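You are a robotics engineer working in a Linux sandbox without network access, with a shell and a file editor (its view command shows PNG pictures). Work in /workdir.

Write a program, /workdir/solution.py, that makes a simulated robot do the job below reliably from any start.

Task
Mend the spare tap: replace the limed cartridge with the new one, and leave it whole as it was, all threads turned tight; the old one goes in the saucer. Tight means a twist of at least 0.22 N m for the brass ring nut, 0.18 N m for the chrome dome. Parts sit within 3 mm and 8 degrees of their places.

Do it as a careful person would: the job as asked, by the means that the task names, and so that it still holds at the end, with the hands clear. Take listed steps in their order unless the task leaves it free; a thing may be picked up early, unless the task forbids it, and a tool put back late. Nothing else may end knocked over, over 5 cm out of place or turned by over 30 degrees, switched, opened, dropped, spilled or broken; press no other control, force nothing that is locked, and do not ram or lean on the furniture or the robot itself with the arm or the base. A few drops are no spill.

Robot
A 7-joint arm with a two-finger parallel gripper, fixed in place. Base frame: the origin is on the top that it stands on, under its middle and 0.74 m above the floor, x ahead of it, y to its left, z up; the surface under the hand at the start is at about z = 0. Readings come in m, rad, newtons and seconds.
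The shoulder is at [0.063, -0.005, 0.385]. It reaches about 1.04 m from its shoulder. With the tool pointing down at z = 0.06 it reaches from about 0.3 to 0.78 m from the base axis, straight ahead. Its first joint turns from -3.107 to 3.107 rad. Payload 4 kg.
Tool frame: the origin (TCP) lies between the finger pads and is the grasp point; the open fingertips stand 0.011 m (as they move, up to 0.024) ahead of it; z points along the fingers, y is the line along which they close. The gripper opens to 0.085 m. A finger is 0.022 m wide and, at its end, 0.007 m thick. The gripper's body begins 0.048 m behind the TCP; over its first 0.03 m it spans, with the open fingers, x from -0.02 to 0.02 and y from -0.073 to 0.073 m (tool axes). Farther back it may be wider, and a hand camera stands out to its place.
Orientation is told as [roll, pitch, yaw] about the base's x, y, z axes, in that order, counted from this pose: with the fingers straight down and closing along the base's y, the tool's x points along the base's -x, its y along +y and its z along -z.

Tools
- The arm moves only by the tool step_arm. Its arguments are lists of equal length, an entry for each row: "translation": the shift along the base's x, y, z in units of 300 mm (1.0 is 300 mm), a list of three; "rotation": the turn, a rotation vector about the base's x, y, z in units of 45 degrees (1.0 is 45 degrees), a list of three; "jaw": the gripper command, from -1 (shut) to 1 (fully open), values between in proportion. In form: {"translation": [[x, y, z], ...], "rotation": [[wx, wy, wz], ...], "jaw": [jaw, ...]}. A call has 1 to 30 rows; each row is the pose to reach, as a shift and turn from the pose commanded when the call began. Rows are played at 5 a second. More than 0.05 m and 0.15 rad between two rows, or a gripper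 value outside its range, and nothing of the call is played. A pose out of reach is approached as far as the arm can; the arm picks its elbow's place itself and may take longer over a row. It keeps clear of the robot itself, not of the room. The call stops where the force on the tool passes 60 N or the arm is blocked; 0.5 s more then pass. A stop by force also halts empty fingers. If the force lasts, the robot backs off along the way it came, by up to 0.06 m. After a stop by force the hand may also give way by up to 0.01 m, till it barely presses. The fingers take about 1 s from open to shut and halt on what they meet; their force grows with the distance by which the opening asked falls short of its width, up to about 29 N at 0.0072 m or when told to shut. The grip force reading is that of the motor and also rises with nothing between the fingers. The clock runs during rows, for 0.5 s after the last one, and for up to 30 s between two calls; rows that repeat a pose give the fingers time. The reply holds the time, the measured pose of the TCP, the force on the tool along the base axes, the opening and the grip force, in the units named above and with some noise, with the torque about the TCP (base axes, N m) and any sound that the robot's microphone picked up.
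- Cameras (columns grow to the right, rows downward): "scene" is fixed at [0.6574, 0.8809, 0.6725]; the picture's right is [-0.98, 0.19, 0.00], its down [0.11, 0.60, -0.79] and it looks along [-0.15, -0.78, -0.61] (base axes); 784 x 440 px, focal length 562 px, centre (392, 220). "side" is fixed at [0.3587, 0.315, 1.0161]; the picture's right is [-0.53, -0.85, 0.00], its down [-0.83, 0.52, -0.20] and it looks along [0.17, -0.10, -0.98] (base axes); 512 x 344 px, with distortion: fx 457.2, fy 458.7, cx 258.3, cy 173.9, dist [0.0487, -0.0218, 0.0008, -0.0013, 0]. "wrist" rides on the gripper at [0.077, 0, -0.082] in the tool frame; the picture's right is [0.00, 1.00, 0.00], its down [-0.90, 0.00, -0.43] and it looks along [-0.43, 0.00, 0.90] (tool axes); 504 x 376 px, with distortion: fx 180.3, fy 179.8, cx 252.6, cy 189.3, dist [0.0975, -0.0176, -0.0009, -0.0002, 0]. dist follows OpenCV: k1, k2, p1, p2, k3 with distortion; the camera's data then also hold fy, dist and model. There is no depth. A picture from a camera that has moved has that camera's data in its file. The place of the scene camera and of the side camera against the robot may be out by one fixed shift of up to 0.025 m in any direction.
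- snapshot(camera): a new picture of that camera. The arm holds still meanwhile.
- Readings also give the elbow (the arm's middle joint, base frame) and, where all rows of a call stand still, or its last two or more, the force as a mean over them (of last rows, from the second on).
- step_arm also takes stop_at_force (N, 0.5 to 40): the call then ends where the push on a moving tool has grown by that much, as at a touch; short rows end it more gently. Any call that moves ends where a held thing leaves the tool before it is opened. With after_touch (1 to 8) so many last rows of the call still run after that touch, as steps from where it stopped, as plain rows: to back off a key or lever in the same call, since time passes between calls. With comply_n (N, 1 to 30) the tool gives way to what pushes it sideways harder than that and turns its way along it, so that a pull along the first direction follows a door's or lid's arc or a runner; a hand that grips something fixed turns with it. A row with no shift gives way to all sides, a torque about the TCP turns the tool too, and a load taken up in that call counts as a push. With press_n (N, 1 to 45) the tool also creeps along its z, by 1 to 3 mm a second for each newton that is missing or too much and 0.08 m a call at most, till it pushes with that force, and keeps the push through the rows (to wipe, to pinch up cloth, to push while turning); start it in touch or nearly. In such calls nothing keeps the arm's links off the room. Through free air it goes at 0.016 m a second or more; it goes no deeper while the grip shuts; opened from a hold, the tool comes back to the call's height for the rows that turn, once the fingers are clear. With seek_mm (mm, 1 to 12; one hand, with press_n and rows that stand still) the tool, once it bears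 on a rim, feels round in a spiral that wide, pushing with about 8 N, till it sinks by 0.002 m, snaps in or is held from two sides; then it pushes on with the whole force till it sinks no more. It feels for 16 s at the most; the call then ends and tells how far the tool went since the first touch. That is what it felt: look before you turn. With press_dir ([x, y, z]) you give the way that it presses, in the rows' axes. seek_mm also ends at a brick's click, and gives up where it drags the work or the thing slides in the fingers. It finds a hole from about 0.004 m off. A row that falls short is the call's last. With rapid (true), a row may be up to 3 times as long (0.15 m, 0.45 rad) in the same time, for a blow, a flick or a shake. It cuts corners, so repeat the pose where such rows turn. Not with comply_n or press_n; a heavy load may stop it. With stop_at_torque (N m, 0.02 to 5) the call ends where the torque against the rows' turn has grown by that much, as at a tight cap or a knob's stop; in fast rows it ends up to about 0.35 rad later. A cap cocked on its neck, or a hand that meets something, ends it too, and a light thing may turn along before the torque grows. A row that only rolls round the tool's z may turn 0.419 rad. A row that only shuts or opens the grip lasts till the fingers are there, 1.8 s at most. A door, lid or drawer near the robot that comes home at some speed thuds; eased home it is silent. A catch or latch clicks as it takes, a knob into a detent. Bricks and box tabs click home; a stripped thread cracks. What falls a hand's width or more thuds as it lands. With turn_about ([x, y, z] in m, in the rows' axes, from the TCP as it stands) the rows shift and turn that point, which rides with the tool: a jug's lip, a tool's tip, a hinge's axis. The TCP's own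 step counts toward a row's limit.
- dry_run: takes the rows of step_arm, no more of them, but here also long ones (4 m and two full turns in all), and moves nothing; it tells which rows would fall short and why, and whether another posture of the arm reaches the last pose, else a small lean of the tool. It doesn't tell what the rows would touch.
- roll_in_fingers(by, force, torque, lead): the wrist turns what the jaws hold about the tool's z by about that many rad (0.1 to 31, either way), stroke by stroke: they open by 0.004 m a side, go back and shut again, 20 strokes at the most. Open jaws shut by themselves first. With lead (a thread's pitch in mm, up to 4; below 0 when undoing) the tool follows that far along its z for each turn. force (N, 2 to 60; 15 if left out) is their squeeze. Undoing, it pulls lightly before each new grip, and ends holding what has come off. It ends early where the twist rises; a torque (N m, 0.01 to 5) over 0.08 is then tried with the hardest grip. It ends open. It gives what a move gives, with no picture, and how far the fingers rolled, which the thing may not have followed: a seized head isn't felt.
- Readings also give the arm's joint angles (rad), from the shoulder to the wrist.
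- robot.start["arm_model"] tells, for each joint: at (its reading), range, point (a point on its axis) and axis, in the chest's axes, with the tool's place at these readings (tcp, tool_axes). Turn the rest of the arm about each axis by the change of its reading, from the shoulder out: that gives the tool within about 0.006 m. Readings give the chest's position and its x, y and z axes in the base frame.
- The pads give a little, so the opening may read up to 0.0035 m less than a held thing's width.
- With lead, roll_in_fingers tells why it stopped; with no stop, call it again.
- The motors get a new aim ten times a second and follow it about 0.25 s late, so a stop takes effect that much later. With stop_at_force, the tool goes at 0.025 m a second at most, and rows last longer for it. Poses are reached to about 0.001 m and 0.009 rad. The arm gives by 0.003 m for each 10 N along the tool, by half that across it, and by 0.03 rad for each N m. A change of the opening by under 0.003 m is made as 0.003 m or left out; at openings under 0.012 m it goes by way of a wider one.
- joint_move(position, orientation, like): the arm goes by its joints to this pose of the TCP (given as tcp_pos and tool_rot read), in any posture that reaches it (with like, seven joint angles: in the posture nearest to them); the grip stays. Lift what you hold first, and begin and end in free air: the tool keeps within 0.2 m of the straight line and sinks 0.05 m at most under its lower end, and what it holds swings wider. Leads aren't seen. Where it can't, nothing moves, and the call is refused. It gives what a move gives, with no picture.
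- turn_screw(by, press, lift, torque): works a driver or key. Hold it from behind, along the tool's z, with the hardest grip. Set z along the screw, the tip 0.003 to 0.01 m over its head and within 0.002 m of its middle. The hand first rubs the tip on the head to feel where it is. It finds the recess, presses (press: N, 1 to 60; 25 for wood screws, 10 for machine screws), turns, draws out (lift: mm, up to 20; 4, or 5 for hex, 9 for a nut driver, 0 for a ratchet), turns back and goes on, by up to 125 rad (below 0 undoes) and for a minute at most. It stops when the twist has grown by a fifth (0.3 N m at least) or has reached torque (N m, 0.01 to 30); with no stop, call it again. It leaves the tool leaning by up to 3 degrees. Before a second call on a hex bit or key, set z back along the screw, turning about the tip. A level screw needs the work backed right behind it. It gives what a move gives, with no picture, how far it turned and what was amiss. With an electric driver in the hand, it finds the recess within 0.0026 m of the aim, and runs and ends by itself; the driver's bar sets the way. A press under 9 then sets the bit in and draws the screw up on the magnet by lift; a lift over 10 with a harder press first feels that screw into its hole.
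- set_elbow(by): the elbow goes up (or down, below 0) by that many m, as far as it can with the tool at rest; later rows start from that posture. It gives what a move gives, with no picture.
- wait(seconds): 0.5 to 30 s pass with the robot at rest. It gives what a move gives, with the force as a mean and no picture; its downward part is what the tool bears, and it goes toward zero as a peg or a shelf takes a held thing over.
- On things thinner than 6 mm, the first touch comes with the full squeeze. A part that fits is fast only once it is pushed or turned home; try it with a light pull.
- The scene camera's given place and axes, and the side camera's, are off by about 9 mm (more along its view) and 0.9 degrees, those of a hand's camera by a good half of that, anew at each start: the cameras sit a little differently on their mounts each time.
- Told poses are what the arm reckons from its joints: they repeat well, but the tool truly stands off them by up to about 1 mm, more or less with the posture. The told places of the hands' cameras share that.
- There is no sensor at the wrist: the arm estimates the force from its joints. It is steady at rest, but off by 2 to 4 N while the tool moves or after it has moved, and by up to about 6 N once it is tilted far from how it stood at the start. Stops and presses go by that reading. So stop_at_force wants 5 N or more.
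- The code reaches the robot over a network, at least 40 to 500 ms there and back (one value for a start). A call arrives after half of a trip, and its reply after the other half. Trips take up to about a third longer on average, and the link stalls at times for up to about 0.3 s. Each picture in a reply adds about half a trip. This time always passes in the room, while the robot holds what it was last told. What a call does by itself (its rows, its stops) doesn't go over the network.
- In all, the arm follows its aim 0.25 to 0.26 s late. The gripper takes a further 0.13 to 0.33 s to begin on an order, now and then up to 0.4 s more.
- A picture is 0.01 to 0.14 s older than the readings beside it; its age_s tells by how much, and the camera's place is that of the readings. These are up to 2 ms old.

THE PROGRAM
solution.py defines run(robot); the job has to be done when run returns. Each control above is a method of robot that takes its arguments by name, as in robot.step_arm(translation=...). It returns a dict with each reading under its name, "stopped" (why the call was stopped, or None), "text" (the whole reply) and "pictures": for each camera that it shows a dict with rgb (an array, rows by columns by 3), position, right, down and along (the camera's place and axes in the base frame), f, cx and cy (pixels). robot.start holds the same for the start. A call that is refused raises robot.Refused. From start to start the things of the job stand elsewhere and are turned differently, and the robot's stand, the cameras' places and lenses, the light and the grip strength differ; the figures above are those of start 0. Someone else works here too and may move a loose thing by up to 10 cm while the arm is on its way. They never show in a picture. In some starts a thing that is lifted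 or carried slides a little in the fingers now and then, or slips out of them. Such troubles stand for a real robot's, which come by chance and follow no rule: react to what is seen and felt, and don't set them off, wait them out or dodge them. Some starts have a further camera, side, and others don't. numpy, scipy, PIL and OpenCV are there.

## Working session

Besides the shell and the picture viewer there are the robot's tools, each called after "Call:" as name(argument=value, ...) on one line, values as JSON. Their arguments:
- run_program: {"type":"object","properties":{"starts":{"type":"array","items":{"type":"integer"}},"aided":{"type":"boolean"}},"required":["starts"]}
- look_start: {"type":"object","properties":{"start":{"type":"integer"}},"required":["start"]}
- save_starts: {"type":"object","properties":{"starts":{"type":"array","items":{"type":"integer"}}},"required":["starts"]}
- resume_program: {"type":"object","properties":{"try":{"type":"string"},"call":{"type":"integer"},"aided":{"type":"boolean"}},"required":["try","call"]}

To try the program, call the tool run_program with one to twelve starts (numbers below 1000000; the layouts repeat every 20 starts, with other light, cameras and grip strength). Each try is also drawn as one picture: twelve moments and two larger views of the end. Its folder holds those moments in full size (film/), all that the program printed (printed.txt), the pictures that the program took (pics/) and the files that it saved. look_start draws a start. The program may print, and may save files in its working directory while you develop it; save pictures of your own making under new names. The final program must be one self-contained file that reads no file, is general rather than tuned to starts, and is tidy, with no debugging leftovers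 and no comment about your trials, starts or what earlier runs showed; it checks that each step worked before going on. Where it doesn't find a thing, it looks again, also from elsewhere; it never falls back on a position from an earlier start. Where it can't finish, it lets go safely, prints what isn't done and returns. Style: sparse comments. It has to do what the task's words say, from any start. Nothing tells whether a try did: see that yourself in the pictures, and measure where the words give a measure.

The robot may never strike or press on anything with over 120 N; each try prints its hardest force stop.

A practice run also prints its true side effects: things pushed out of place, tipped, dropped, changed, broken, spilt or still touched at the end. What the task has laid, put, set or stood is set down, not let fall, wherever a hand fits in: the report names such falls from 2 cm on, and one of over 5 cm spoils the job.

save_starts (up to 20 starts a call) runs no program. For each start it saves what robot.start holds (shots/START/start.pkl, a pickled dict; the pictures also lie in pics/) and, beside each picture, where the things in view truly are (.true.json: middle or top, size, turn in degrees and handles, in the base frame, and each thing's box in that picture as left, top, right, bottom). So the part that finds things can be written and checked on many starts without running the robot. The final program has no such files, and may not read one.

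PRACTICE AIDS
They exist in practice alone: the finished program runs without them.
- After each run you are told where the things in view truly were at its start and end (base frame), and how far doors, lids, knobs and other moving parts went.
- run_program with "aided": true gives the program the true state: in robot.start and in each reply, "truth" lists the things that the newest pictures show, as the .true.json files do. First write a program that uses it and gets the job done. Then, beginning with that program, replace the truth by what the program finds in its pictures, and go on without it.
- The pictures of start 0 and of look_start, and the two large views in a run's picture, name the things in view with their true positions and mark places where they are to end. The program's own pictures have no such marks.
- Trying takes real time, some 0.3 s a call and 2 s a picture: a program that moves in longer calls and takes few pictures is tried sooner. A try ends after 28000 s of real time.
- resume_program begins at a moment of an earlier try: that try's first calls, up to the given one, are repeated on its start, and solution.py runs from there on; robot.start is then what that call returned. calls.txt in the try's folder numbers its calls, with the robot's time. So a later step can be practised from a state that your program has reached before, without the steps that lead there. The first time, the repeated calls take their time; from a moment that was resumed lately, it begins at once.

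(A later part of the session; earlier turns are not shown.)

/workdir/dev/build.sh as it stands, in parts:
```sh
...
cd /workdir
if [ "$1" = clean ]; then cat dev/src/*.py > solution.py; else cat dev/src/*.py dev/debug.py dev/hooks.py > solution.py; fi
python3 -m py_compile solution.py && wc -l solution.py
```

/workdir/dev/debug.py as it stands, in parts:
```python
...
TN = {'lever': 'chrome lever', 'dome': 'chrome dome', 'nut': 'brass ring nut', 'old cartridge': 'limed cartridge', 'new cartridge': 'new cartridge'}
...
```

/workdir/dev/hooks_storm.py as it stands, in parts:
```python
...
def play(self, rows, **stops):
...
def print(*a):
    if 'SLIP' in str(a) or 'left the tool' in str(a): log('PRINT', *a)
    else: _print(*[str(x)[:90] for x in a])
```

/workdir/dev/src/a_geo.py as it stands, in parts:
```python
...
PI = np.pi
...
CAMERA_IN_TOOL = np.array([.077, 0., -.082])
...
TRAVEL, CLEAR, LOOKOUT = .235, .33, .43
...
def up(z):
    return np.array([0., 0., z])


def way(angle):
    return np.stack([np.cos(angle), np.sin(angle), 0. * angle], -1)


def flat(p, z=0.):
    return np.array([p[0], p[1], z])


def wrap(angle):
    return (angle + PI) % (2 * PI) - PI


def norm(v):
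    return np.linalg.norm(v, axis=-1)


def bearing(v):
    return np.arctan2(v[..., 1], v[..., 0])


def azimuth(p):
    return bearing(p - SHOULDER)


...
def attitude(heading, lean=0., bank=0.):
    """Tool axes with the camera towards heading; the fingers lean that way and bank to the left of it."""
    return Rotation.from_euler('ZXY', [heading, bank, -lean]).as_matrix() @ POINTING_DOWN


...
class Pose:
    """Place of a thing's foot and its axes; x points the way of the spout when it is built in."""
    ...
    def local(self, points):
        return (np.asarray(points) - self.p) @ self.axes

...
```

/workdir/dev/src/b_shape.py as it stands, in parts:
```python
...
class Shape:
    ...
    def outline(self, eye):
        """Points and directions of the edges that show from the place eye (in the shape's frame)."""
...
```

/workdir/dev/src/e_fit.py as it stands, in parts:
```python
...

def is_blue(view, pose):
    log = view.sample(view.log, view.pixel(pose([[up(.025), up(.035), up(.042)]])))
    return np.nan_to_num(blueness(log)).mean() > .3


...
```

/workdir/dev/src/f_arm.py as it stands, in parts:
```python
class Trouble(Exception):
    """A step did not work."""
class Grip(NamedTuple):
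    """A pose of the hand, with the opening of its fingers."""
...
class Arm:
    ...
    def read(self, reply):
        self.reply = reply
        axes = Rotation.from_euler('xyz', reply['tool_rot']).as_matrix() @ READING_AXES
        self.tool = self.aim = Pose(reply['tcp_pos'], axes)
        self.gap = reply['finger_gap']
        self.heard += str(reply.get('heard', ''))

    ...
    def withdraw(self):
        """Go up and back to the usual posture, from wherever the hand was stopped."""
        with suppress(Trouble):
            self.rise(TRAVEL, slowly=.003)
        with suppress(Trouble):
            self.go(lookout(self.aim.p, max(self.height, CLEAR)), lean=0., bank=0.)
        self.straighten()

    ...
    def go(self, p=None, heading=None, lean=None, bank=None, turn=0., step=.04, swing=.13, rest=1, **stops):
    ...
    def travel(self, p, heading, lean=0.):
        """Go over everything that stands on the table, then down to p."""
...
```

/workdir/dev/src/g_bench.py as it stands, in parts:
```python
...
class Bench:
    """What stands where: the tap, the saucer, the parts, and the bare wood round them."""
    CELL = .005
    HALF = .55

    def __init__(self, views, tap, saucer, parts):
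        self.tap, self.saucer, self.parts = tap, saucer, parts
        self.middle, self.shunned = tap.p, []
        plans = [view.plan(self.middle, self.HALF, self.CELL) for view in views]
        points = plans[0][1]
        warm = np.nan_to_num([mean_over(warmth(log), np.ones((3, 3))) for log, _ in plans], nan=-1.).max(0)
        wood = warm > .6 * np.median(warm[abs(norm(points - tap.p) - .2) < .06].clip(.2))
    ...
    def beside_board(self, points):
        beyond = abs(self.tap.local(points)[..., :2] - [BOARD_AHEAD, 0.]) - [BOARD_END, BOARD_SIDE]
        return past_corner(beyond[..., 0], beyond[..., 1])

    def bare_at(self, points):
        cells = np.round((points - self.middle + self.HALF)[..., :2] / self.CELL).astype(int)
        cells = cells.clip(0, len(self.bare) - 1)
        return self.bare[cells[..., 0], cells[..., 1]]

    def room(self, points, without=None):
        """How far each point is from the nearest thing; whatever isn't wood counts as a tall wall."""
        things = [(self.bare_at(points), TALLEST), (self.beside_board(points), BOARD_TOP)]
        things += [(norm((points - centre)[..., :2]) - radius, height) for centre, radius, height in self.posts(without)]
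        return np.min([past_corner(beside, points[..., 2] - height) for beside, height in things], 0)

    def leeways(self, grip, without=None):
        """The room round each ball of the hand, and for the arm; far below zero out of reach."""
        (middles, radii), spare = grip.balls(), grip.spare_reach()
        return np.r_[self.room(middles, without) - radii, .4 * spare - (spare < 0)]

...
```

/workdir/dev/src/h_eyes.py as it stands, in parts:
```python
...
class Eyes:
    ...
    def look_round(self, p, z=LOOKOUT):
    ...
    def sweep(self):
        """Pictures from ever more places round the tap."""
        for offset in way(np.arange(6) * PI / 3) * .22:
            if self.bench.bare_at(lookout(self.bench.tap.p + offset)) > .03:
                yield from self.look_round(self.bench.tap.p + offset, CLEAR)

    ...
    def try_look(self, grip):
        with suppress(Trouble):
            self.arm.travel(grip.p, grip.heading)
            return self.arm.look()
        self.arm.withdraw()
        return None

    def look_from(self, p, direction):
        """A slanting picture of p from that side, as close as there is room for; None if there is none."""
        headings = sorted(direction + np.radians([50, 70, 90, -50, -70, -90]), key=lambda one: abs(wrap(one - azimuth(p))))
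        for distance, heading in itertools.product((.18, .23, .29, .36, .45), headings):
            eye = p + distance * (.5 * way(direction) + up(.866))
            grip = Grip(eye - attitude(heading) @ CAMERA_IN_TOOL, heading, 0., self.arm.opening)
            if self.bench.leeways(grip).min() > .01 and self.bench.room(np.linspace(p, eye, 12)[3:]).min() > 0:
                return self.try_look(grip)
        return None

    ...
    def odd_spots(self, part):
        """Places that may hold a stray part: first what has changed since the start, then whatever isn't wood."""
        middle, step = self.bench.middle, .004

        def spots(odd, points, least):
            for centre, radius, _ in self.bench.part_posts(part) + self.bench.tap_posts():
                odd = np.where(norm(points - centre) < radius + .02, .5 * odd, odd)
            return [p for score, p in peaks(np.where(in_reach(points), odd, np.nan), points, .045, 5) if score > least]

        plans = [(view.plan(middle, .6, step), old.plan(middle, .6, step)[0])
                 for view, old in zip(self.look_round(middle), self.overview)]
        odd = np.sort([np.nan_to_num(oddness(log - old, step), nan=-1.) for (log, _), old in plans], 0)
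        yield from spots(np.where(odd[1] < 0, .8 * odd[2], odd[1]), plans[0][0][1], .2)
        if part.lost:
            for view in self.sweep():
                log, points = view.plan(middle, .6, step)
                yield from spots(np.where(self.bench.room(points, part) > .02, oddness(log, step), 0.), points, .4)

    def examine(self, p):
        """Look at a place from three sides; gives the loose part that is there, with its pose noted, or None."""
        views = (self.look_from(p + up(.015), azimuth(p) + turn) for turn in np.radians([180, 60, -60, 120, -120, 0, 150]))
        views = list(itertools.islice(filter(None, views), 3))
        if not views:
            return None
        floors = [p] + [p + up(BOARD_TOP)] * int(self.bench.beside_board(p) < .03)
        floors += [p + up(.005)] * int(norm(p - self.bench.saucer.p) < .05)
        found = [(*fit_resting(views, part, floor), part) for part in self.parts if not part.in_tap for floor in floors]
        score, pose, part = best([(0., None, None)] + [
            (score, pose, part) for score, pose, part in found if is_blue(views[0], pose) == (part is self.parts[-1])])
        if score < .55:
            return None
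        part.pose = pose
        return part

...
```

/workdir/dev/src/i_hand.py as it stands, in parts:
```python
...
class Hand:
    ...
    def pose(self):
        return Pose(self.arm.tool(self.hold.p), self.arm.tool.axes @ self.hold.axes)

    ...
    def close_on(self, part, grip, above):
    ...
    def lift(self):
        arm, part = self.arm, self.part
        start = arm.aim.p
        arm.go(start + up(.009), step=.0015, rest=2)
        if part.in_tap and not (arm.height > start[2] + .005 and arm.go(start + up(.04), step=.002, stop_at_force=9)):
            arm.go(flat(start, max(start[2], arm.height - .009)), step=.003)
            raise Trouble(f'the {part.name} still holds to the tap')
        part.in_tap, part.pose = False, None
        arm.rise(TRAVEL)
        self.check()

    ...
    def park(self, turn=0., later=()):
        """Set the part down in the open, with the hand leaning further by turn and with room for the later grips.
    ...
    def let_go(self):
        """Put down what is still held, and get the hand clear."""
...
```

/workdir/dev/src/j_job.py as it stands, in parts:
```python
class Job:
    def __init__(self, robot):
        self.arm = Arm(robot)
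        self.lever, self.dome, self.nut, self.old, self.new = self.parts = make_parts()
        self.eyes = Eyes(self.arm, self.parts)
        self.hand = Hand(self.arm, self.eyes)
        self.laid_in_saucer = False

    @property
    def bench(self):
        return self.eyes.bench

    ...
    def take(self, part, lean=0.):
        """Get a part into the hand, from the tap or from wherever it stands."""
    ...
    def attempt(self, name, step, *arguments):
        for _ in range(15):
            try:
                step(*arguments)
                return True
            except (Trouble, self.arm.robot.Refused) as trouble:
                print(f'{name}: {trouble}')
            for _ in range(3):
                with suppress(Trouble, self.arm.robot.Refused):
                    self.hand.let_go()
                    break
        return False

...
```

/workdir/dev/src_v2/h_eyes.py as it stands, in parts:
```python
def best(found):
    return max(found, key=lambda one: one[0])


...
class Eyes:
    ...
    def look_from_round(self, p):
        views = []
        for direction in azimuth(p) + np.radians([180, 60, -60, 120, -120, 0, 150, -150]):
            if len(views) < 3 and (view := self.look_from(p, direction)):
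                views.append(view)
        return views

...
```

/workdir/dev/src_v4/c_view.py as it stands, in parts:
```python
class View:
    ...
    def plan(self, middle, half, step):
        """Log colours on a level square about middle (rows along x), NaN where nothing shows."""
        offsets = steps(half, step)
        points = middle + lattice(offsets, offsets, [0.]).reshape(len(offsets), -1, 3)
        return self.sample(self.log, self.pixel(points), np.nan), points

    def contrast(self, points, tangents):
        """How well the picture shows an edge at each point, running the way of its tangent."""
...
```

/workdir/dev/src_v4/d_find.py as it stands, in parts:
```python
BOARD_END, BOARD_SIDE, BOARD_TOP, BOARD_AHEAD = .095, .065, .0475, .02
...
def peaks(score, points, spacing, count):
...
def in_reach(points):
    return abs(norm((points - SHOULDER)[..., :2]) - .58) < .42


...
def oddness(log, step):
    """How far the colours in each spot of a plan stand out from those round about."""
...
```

View /tmp/a.png

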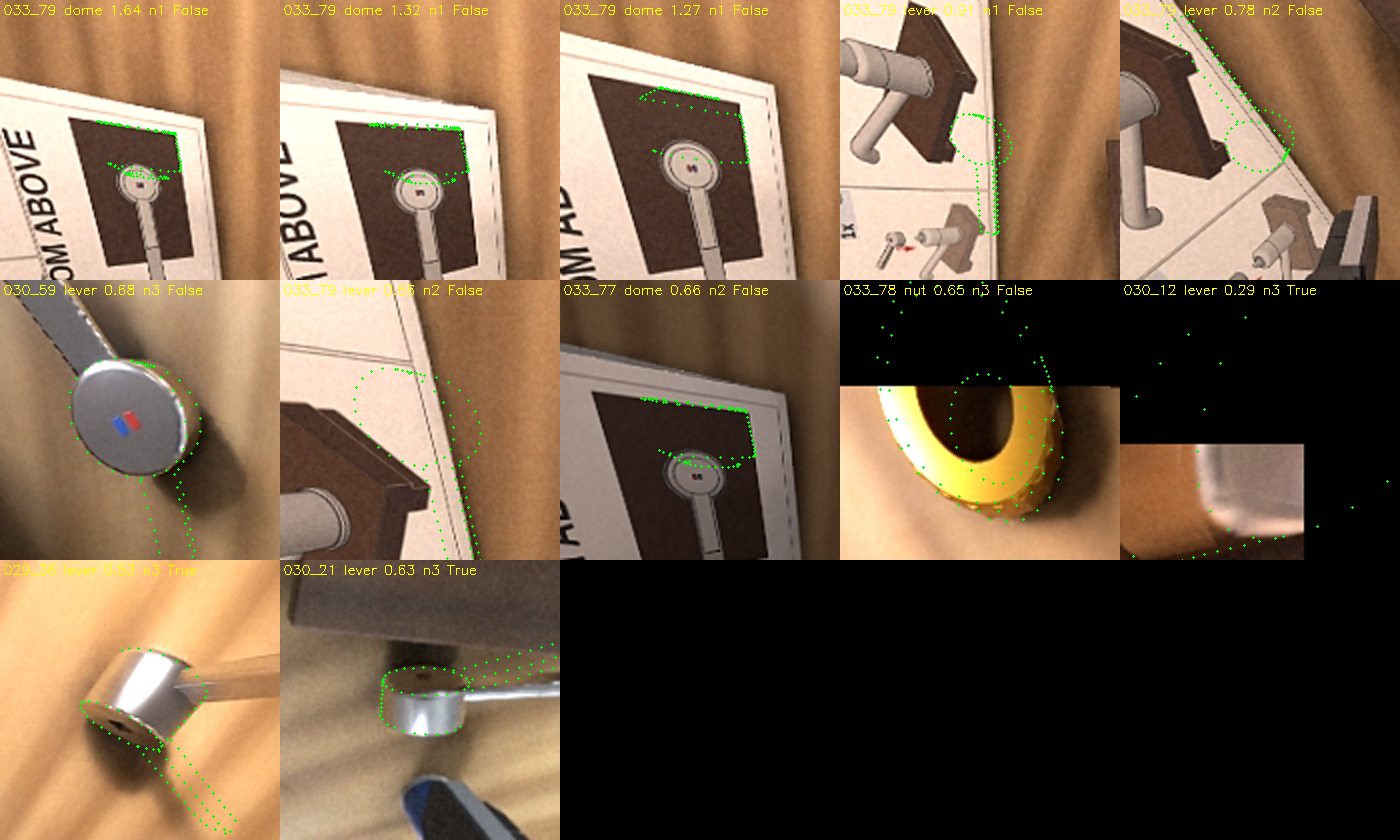

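```bash
cd /workdir; python3 - <<'EOF'
def sub(f, a, b):
    p='dev/src/'+f if not f.startswith('dev/') else f; s=open(p).read(); assert s.count(a)==1,(f,a,s.count(a)); open(p,'w').write(s.replace(a,b))
sub('e_fit.py', '''def is_blue(''', '''def evidence(views, shape, pose):
    """High only where every view shows the shape, and shows it all along its outline."""
    shown = []
    for view in views:
        points, tangents = shape.outline(pose.local(view.camera.p))
        shown.append(view.contrast(pose([points]), tangents @ pose.axes.T))
    return min(map(np.mean, shown)) + np.mean([np.percentile(one, 25) for one in shown])


def is_blue(''')
sub('g_bench.py', '''    def leeways(self''', '''    def admits(self, shape, pose):
        """Whether a thing can lie so: on the wood or the board, and not inside the board or the tap."""
        points, middle = pose(shape.points), pose(shape.middle)
        inside = -self.beside_board(points).min() if middle[2] < BOARD_TOP else self.beside_board(middle)
        return inside < .005 and self.bare_at(middle) > 0 and norm((points - self.tap.p)[:, :2]).min() > .022

    def leeways(self''')
sub('h_eyes.py', '''        if not views:
            return None
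''', '''        if len(views) < 2:
            return None
''')
sub('h_eyes.py', '''        score, pose, part = best([(0., None, None)] + [
            (score, pose, part) for score, pose, part in found if is_blue(views[0], pose) == (part is self.parts[-1])])
        if score < .55:
            return None
''', '''        _, pose, part = best([(0., None, None)] + [
            (score, pose, part) for score, pose, part in found
            if self.bench.admits(part.shape, pose) and is_blue(views[0], pose) == (part.name == 'new cartridge')])
        if not part or evidence(views, part.shape, pose) < (.5 if part.name == 'old cartridge' else .8):
            return None
''')
sub('h_eyes.py', '''            self.arm.travel(grip.p, grip.heading)
''', '''            self.arm.travel(grip.p, grip.heading, grip.lean)
''')
sub('h_eyes.py', '''        for distance, heading in itertools.product((.18, .23, .29, .36, .45), headings):
            eye = p + distance * (.5 * way(direction) + up(.866))
            grip = Grip(eye - attitude(heading) @ CAMERA_IN_TOOL, heading, 0., self.arm.opening)
''', '''        ways = [(distance, heading, 0.) for distance in (.18, .23, .29) for heading in headings]
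        ways += [(.27, direction + PI, .7)] + [(distance, heading, 0.) for distance in (.36, .45) for heading in headings]
        for distance, heading, lean in ways:
            eye = p + distance * (.5 * way(direction) + up(.866))
            grip = Grip(eye - attitude(heading, lean) @ CAMERA_IN_TOOL, heading, lean, self.arm.opening)
''')
sub('h_eyes.py', "np.radians([180, 60, -60, 120, -120, 0, 150])", "np.radians([180, 60, -60, 120, -120, 0, 150, -150])")
sub('h_eyes.py', '''            for view in self.sweep():
                log, points = view.plan(middle, .6, step)
                yield from spots(np.where(self.bench.room(points, part) > .02, oddness(log, step), 0.), points, .4)
''', '''            odd = np.ma.masked_invalid([oddness(view.plan(middle, .65, step)[0], step) for view in self.sweep()])
            yield from spots(np.ma.median(odd, 0).filled(0.) * (odd.count(0) > 1) * (self.bench.room(points, part) > 0), .15)
''')
sub('h_eyes.py', '''        middle, step = self.bench.middle, .004

        def spots(odd, points, least):''', '''        middle, step = self.bench.middle, .004
        points = self.overview[0].plan(middle, .65, step)[1]

        def spots(odd, least):''')
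sub('h_eyes.py', '''            return [p for score, p in peaks(np.where(in_reach(points), odd, np.nan), points, .045, 5) if score > least]

        plans = [(view.plan(middle, .6, step), old.plan(middle, .6, step)[0])
                 for view, old in zip(self.look_round(middle), self.overview)]
        odd = np.sort([np.nan_to_num(oddness(log - old, step), nan=-1.) for (log, _), old in plans], 0)
        yield from spots(np.where(odd[1] < 0, .8 * odd[2], odd[1]), plans[0][0][1], .2)
''', '''            odd = odd * in_reach(points) * (self.bench.bare_at(points) > 0)
            return [p for score, p in peaks(odd, points, .045, 5) if score > least]

        changes = [view.plan(middle, .65, step)[0] - old.plan(middle, .65, step)[0]
                   for view, old in zip(self.look_round(middle), self.overview)]
        odd = np.sort([np.nan_to_num(oddness(change, step), nan=-1.) for change in changes], 0)
        yield from spots(np.where(odd[1] < 0, .8 * odd[2], odd[1]), .2)
''')
sub('g_bench.py', "HALF = .55", "HALF = .65")
sub('i_hand.py', '''        if part.in_tap and not (arm.height > start[2] + .005 and arm.go(start + up(.04), step=.002, stop_at_force=9)):
            arm.go(flat(start, max(start[2], arm.height - .009)), step=.003)
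            raise Trouble(f'the {part.name} still holds to the tap')
''', '''        if arm.height < start[2] + .005 or part.in_tap and not arm.go(start + up(.04), step=.002, stop_at_force=9):
            arm.go(flat(start, max(start[2], arm.height - .009)), step=.003)
            self.part = None
            raise Trouble(f'the {part.name} does not come free')
''')
EOF
cat > dev/hooks.py <<'EOF'
# --- drops on to the tap
def drill(job):
    arm, hand, eyes = job.arm, job.hand, job.eyes
    rng = np.random.default_rng(int(arm.robot.start['pictures']['wrist']['rgb'].sum()))
    job.attempt('survey', job.survey)
    def side_views(tag):
        STACK.append(tag)
        p = job.bench.tap.p
        v = list(itertools.islice(filter(None, (eyes.look_from(p + up(.15), azimuth(p) + t) for t in np.radians([180, 60, -60, 120, -120, 0]))), 3))
        STACK.pop()
    for part, n in zip(job.parts, (1, 4, 4, 2)):
        for k in range(n):
            def toss():
                job.take(part); tap = job.bench.tap
                arm.travel(flat(tap.p + np.r_[rng.normal(0, .002, 2), 0], TRAVEL), arm.heading)
                z = rng.uniform(max(.2, part.seat + part.grip + .035), .235)
                arm.go(flat(arm.aim.p, z - .012))
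                rows = [Pose(flat(arm.aim.p, z + .02 * i), arm.aim.axes) for i in range(2)]
                arm.opening = hand.width + .016; arm.play(rows + rows[-1:] * 4)
                hand.part = None; arm.withdraw()
            if not job.attempt('toss', toss): return
            side_views('ontap ' + part.name)
            t = TRUTH[TN[part.name]]; c = np.array(t['centre']); off = flat(c - job.bench.tap.p); on = c[2] > .1 and norm(off) < .05
            msg = '%s z%.3f r%.0f t%s' % (part.name[:4], c[2], norm(off) * 1000, t.get('tilt'))
            if on:
                heading = job.bench.tap.yaw
                if norm(off) > .003 and part.pitch: heading = min(bearing(off) + np.array([0, PI]), key=lambda h: abs(wrap(h - azimuth(c))))
                z = max(c[2] + .014, part.seat + part.grip + .002) if part.pitch else part.seat + min(part.grip, .06) + .003
                p = flat(c if part.pitch else job.bench.tap.p, z)
                part.pose = Pose(flat(p, c[2] - part.height / 2), heading)
                def pick():
                    hand.close_on(part, Grip(p, heading), .038); part.in_tap = True; hand.lift(); hand.park()
                try: pick(); msg += ' w%.1f' % (hand.width * 1000)
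                except Trouble as e: msg += ' !' + str(e)[-20:]; part.in_tap = False; part.pose = None; hand.let_go()
            else:
                part.pose = Pose(flat(c)) if c[2] > 0 and norm(off) > .03 else None
            builtins.print(msg, end='; ')
            if not job.attempt('fetch', hand.fetch, part): return
        side_views('bare ' + part.name)
Job.run = drill
_attempt = Job.attempt
def attempt(self, name, step, *a):
    if self.arm.robot.t > 4500: return False
    return _attempt(self, name, step, *a)
Job.attempt = attempt
EOF
sed -i 's/for _ in range(15):/for _ in range(ATTEMPTS):/; s/^class Job:/ATTEMPTS = 15\n\n\nclass Job:/' dev/src/j_job.py; echo "ATTEMPTS = 3" >> dev/hooks.py; dev/build.sh
```

```text
1682 solution.py
```

Call:
run_program(starts=[80,82,83,84,86,87,88,89,90,91], aided=true)

```text
start 80: the program ran to its end; ended at 4505 s after 1366 calls; force stops 0; side effects: tp worn was dropped, not set down; picture: runs/034_start80/film.png
truly, at the start (base frame, m): spare tap body middle [0.511, 0.239, 0.067], turned -106.0 degrees; new cartridge middle [0.401, 0.024, 0.033], turned -150.0 degrees; chrome dome middle [0.498, 0.194, 0.137], turned -106.0 degrees; chrome lever middle [0.508, 0.229, 0.173], turned -106.0 degrees; scrap top [0.772, 0.332, 0.005], turned -108.0 degrees; spare tap leaflet middle [0.585, -0.141, 0.133], turned -146.0 degrees
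truly, at the end (base frame, m): spare tap body middle [0.511, 0.239, 0.067], turned -106.0 degrees; new cartridge middle [0.401, 0.024, 0.033], turned -150.0 degrees; brass ring nut middle [0.38, 0.374, 0.01], turned -40.0 degrees; chrome dome middle [0.648, 0.134, 0.019], turned -159.0 degrees; chrome lever middle [0.318, 0.266, 0.016], turned -16.0 degrees; limed cartridge middle [0.393, 0.272, 0.033], turned -20.0 degrees; scrap top [0.772, 0.332, 0.005], turned -108.0 degrees; spare tap leaflet middle [0.585, -0.141, 0.133], turned -146.0 degrees; saucer middle [0.772, 0.332, 0.011], turned -108.0 degrees
leve z0.012 r152 t176; dome z0.140 r0 t0 w54.0; dome z0.152 r12 t32 w54.0; dome z0.152 r13 t32 w53.6; dome z0.140 r0 t0 w54.0; nut z0.138 r0 t0 w47.7; nut z0.138 r0 t0 w48.5; nut z0.138 r0 t0 w48.5; nut z0.145 r4 t18 w47.7; old  z0.033 r131 t0; fetch: the old cartridge was not found
fetch: the old cartridge was not found
fetch: the old cartridge was not found
t 4505.2 calls 1366 pics 228

start 82: the program ran to its end; ended at 688 s after 278 calls; force stops 0; side effects: none; picture: runs/034_start82/film.png
truly, at the start (base frame, m): spare tap body middle [0.61, 0.098, 0.067], turned -137.0 degrees; new cartridge middle [0.432, 0.038, 0.033], turned -129.0 degrees; chrome dome middle [0.576, 0.066, 0.137], turned -137.0 degrees; chrome lever middle [0.602, 0.091, 0.173], turned -137.0 degrees; scrap top [0.809, 0.334, 0.005], turned -114.0 degrees
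truly, at the end (base frame, m): spare tap body middle [0.579, 0.064, 0.067], turned -138.0 degrees; new cartridge middle [0.281, 0.109, 0.033], turned -156.0 degrees; chrome dome middle [0.544, 0.033, 0.14], turned 42.0 degrees; chrome lever middle [0.472, 0.199, 0.016], turned -175.0 degrees; limed cartridge middle [0.543, 0.032, 0.139], turned -138.0 degrees; scrap top [0.809, 0.334, 0.005], turned -114.0 degrees; saucer middle [0.809, 0.334, 0.011], turned -114.0 degrees
leve z0.064 r84 t0;  see_foot
    self.check()
    ~~~~~~~~~~^^
  File "solution.py", line 1180, in check
    raise Trouble(f'the {self.part.name} has left the fingers')
<run_path>.Trouble: the dome has left the fingers

t 687.6 calls 278 pics 41

start 83: the program ran to its end; ended at 3650 s after 1329 calls; force stops 0; side effects: none; picture: runs/034_start83/film.png
truly, at the start (base frame, m): spare tap body middle [0.554, 0.108, 0.067], turned -104.0 degrees; new cartridge middle [0.358, -0.034, 0.033], turned -140.0 degrees; chrome dome middle [0.543, 0.063, 0.137], turned -104.0 degrees; chrome lever middle [0.551, 0.098, 0.173], turned -104.0 degrees; scrap top [0.737, 0.27, 0.005], turned -133.0 degrees; spare tap leaflet middle [0.561, -0.225, 0.133], turned -136.0 degrees
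truly, at the end (base frame, m): spare tap body middle [0.554, 0.108, 0.067], turned -104.0 degrees; new cartridge middle [0.361, -0.035, 0.033], turned -143.0 degrees; brass ring nut middle [0.353, 0.313, 0.01], turned -20.0 degrees; chrome dome middle [0.481, 0.323, 0.019], turned 90.0 degrees; chrome lever middle [0.416, 0.214, 0.016], turned -157.0 degrees; limed cartridge middle [0.623, 0.393, 0.033], turned 115.0 degrees; scrap top [0.737, 0.27, 0.005], turned -133.0 degrees; spare tap leaflet middle [0.561, -0.225, 0.133], turned -136.0 degrees; saucer middle [0.737, 0.27, 0.011], turned -133.0 degrees
leve z0.162 r40 t31 w42.0; dome z0.154 r7 t18 w53.5; dome z0.151 r6 t16 w54.0; toss: the move was stopped (left the tool)
dome z0.140 r1 t0 !pped (left the tool); dome z0.152 r13 t31 w54.3; nut z0.145 r3 t18 w50.4; nut z0.138 r1 t0 w47.9; nut z0.145 r4 t19 w48.4; nut z0.145 r5 t21 w48.7; old  z0.153 r18 t59 w38.9; fetch: the old cartridge was not found
old  z0.156 r15 t41 w34.7; t 3649.7 calls 1329 pics 179

start 84: the program ran to its end; ended at 2639 s after 1040 calls; force stops 0; side effects: none; picture: runs/034_start84/film.png
truly, at the start (base frame, m): spare tap body middle [0.526, 0.313, 0.067], turned -101.0 degrees; new cartridge middle [0.356, 0.178, 0.033], turned -155.0 degrees; chrome dome middle [0.517, 0.267, 0.137], turned -101.0 degrees; chrome lever middle [0.524, 0.303, 0.173], turned -101.0 degrees; scrap top [0.719, 0.452, 0.005], turned -136.0 degrees
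truly, at the end (base frame, m): spare tap body middle [0.526, 0.313, 0.067], turned -101.0 degrees; new cartridge middle [0.356, 0.178, 0.033], turned -155.0 degrees; brass ring nut middle [0.288, 0.428, 0.01], turned 48.0 degrees; chrome dome middle [0.431, 0.49, 0.019], turned -114.0 degrees; chrome lever middle [0.359, 0.344, 0.016], turned -129.0 degrees; limed cartridge middle [0.318, 0.548, 0.033], turned 72.0 degrees; scrap top [0.719, 0.452, 0.005], turned -136.0 degrees; spare tap leaflet middle [0.635, 0.051, 0.133], turned -132.0 degrees; saucer middle [0.719, 0.452, 0.011], turned -136.0 degrees
leve z0.167 r39 t21 w41.9; dome z0.152 r12 t33 w54.1; dome z0.152 r13 t33 w53.5; dome z0.153 r8 t24 w54.1; dome z0.152 r13 t31 w54.1; nut z0.145 r4 t21 w47.5; nut z0.138 r1 t0 w48.5; nut z0.145 r4 t21 w48.5; nut z0.138 r1 t0 w48.5; old  z0.153 r19 t62 w38.0; old  z0.155 r16 t48 w37.3; t 2638.1 calls 1040 pics 132

start 86: the program ran to its end; ended at 2660 s after 943 calls; force stops 0; side effects: none; picture: runs/034_start86/film.png
truly, at the start (base frame, m): spare tap body middle [0.539, 0.192, 0.067], turned -124.0 degrees; new cartridge middle [0.365, 0.114, 0.033], turned -148.0 degrees; chrome dome middle [0.513, 0.153, 0.137], turned -124.0 degrees; chrome lever middle [0.533, 0.183, 0.173], turned -124.0 degrees; scrap top [0.693, 0.41, 0.005], turned -141.0 degrees
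truly, at the end (base frame, m): spare tap body middle [0.539, 0.192, 0.067], turned -124.0 degrees; new cartridge middle [0.365, 0.114, 0.033], turned -148.0 degrees; brass ring nut middle [0.332, 0.382, 0.01], turned -11.0 degrees; chrome dome middle [0.357, 0.218, 0.019], turned 128.0 degrees; chrome lever middle [0.456, 0.348, 0.016], turned 41.0 degrees; limed cartridge middle [0.465, 0.493, 0.033], turned -34.0 degrees; scrap top [0.693, 0.41, 0.005], turned -141.0 degrees; spare tap leaflet middle [0.618, -0.041, 0.133], turned -134.0 degrees; saucer middle [0.693, 0.41, 0.011], turned -141.0 degrees
leve z0.016 r171 t0; dome z0.153 r13 t33 w53.2; dome z0.153 r13 t33 w53.7; dome z0.152 r12 t32 w53.9; dome z0.153 r13 t33 w53.7; nut z0.138 r0 t0 w47.5; nut z0.138 r0 t0 w48.4; nut z0.138 r0 t0 w48.4; nut z0.138 r0 t0 w48.0; old  z0.158 r8 t17 w37.2; old  z0.154 r18 t54 w53.9; t 2659.4 calls 943 pics 126

start 87: the program ran to its end; ended at 395 s after 151 calls; force stops 0; side effects: none; picture: runs/034_start87/film.png
truly, at the start (base frame, m): spare tap body middle [0.494, 0.279, 0.067], turned -122.0 degrees; new cartridge middle [0.389, 0.064, 0.033], turned -137.0 degrees; chrome dome middle [0.47, 0.239, 0.137], turned -122.0 degrees; chrome lever middle [0.489, 0.27, 0.173], turned -122.0 degrees; scrap top [0.774, 0.368, 0.005], turned -159.0 degrees; spare tap leaflet middle [0.569, -0.067, 0.133], turned -129.0 degrees
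truly, at the end (base frame, m): spare tap body middle [0.494, 0.279, 0.067], turned -122.0 degrees; new cartridge middle [0.389, 0.064, 0.033], turned -137.0 degrees; brass ring nut middle [0.47, 0.239, 0.134], turned -122.0 degrees; chrome dome middle [0.47, 0.239, 0.137], turned -122.0 degrees; chrome lever middle [0.53, 0.051, 0.012], turned 57.0 degrees; limed cartridge middle [0.469, 0.238, 0.139], turned -122.0 degrees; scrap top [0.774, 0.368, 0.005], turned -159.0 degrees; spare tap leaflet middle [0.573, -0.073, 0.133], turned -131.0 degrees
leve z0.017 r197 t152; fetch: the move was stopped (out of reach)
fetch: the move was stopped (out of reach)
fetch: the fingers met something over the lever
t 394.6 calls 151 pics 30

start 88: the program ran to its end; ended at 1665 s after 537 calls; force stops 0; side effects: none; picture: runs/034_start88/film.png
truly, at the start (base frame, m): spare tap body middle [0.536, 0.298, 0.067], turned -171.0 degrees; new cartridge middle [0.432, 0.084, 0.033], turned -134.0 degrees; chrome dome middle [0.49, 0.291, 0.137], turned -171.0 degrees; chrome lever middle [0.526, 0.296, 0.173], turned -171.0 degrees; scrap top [0.818, 0.402, 0.005], turned -160.0 degrees; spare tap leaflet middle [0.713, 0.024, 0.133], turned -126.0 degrees
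truly, at the end (base frame, m): spare tap body middle [0.536, 0.298, 0.067], turned -171.0 degrees; new cartridge middle [0.432, 0.084, 0.033], turned -134.0 degrees; brass ring nut middle [0.49, 0.291, 0.134], turned -171.0 degrees; chrome dome middle [0.49, 0.291, 0.137], turned -171.0 degrees; chrome lever middle [0.625, 0.35, 0.044], turned 174.0 degrees; limed cartridge middle [0.489, 0.291, 0.139], turned -171.0 degrees; scrap top [0.818, 0.402, 0.005], turned -160.0 degrees; spare tap leaflet middle [0.713, 0.024, 0.133], turned -126.0 degrees
leve z0.045 r145 t90; fetch: the lever was not found
fetch: the lever was not found
fetch: the lever was not found
t 1664.8 calls 537 pics 126

start 89: the program ran to its end; ended at 2068 s after 905 calls; force stops 0; side effects: none; picture: runs/034_start89/film.png
truly, at the start (base frame, m): spare tap body middle [0.524, 0.342, 0.067], turned -157.0 degrees; new cartridge middle [0.393, 0.127, 0.033], turned -119.0 degrees; chrome dome middle [0.481, 0.324, 0.137], turned -157.0 degrees; chrome lever middle [0.515, 0.338, 0.173], turned -157.0 degrees; scrap top [0.748, 0.484, 0.005], turned -130.0 degrees; spare tap leaflet middle [0.583, -0.008, 0.133], turned -130.0 degrees
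truly, at the end (base frame, m): spare tap body middle [0.524, 0.342, 0.067], turned -157.0 degrees; new cartridge middle [0.393, 0.127, 0.033], turned -119.0 degrees; brass ring nut middle [0.291, 0.395, 0.01], turned 115.0 degrees; chrome dome middle [0.328, 0.272, 0.019], turned 47.0 degrees; chrome lever middle [0.412, 0.494, 0.016], turned -125.0 degrees; limed cartridge middle [0.203, 0.312, 0.033], turned -80.0 degrees; scrap top [0.748, 0.484, 0.005], turned -130.0 degrees; spare tap leaflet middle [0.583, -0.008, 0.133], turned -130.0 degrees; saucer middle [0.748, 0.484, 0.011], turned -130.0 degrees
leve z0.016 r198 t0; dome z0.140 r0 t0 w53.6; dome z0.140 r0 t0 w54.0; dome z0.152 r12 t32 w54.0; dome z0.152 r14 t33 w53.3; nut z0.138 r0 t0 w47.7; nut z0.138 r0 t0 w48.5; nut z0.138 r0 t0 w48.5; toss: the move was stopped (left the tool)
nut z0.138 r0 t0 w48.5; old  z0.158 r12 t31 w38.1; old  z0.154 r3 t10 w34.4; t 2068.2 calls 905 pics 127

start 90: the program ran to its end; ended at 2545 s after 966 calls; force stops 0; side effects: none; picture: runs/034_start90/film.png
truly, at the start (base frame, m): spare tap body middle [0.588, 0.194, 0.067], turned -139.0 degrees; new cartridge middle [0.432, 0.098, 0.033], turned -145.0 degrees; chrome dome middle [0.553, 0.164, 0.137], turned -139.0 degrees; chrome lever middle [0.58, 0.188, 0.173], turned -139.0 degrees; scrap top [0.815, 0.447, 0.005], turned -146.0 degrees
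truly, at the end (base frame, m): spare tap body middle [0.588, 0.194, 0.067], turned -139.0 degrees; new cartridge middle [0.432, 0.098, 0.033], turned -145.0 degrees; brass ring nut middle [0.413, 0.395, 0.01], turned 49.0 degrees; chrome dome middle [0.351, 0.183, 0.019], turned 32.0 degrees; chrome lever middle [0.459, 0.294, 0.016], turned -142.0 degrees; limed cartridge middle [0.543, 0.424, 0.033], turned -59.0 degrees; scrap top [0.815, 0.447, 0.005], turned -146.0 degrees; spare tap leaflet middle [0.724, -0.001, 0.133], turned -139.0 degrees
leve z0.169 r38 t17 w41.9; dome z0.153 r13 t32 w54.1; dome z0.140 r0 t0 w53.1; dome z0.153 r9 t25 w53.1; dome z0.140 r0 t0 w52.8; nut z0.145 r4 t20 w48.6; nut z0.145 r4 t20 w47.7; nut z0.138 r0 t0 w47.7; nut z0.145 r2 t13 w49.6; old  z0.158 r13 t33 w38.4; old  z0.152 r17 t71 w51.8; t 2544.1 calls 966 pics 129

start 91: the program ran to its end; ended at 1979 s after 869 calls; force stops 0; side effects: none; picture: runs/034_start91/film.png
truly, at the start (base frame, m): spare tap body middle [0.519, 0.233, 0.067], turned -123.0 degrees; new cartridge middle [0.357, 0.097, 0.033], turned -123.0 degrees; chrome dome middle [0.493, 0.194, 0.137], turned -123.0 degrees; chrome lever middle [0.513, 0.225, 0.173], turned -123.0 degrees; scrap top [0.721, 0.369, 0.005], turned -153.0 degrees
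truly, at the end (base frame, m): spare tap body middle [0.519, 0.233, 0.067], turned -123.0 degrees; new cartridge middle [0.357, 0.097, 0.033], turned -123.0 degrees; brass ring nut middle [0.313, 0.383, 0.01], turned -34.0 degrees; chrome dome middle [0.495, 0.425, 0.019], turned -28.0 degrees; chrome lever middle [0.38, 0.296, 0.016], turned -139.0 degrees; limed cartridge middle [0.234, 0.294, 0.033], turned -109.0 degrees; scrap top [0.721, 0.369, 0.005], turned -153.0 degrees; spare tap leaflet middle [0.597, -0.045, 0.133], turned -129.0 degrees; saucer middle [0.721, 0.369, 0.011], turned -153.0 degrees
leve z0.167 r38 t23 w42.0; dome z0.140 r1 t0 w52.8; dome z0.140 r1 t0 w53.2; dome z0.140 r1 t0 w53.9; dome z0.153 r8 t20 w53.9; nut z0.138 r1 t0 w47.9; nut z0.145 r4 t19 w47.6; nut z0.138 r1 t0 w48.3; nut z0.145 r3 t21 w47.9; old  z0.139 r2 t0 w24.8; old  z0.154 r2 t10 w34.3; t 1978.4 calls 869 pics 117
```

```bash
cd /workdir; ls; wc -l dev/src/*.py; cat dev/build.sh
```

```text
__pycache__
dev
pics
runs
shots
solution.py
start0
   98 dev/src/a_geo.py
  113 dev/src/b_shape.py
   58 dev/src/c_view.py
  106 dev/src/d_find.py
  128 dev/src/e_fit.py
  207 dev/src/f_arm.py
   99 dev/src/g_bench.py
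  257 dev/src/h_eyes.py
  290 dev/src/i_hand.py
  189 dev/src/j_job.py
 1545 total
#!/bin/sh
cd /workdir
if [ "$1" = clean ]; then cat dev/src/*.py > solution.py; else cat dev/src/*.py dev/debug.py dev/hooks.py > solution.py; fi
python3 -m py_compile solution.py && wc -l solution.py
```

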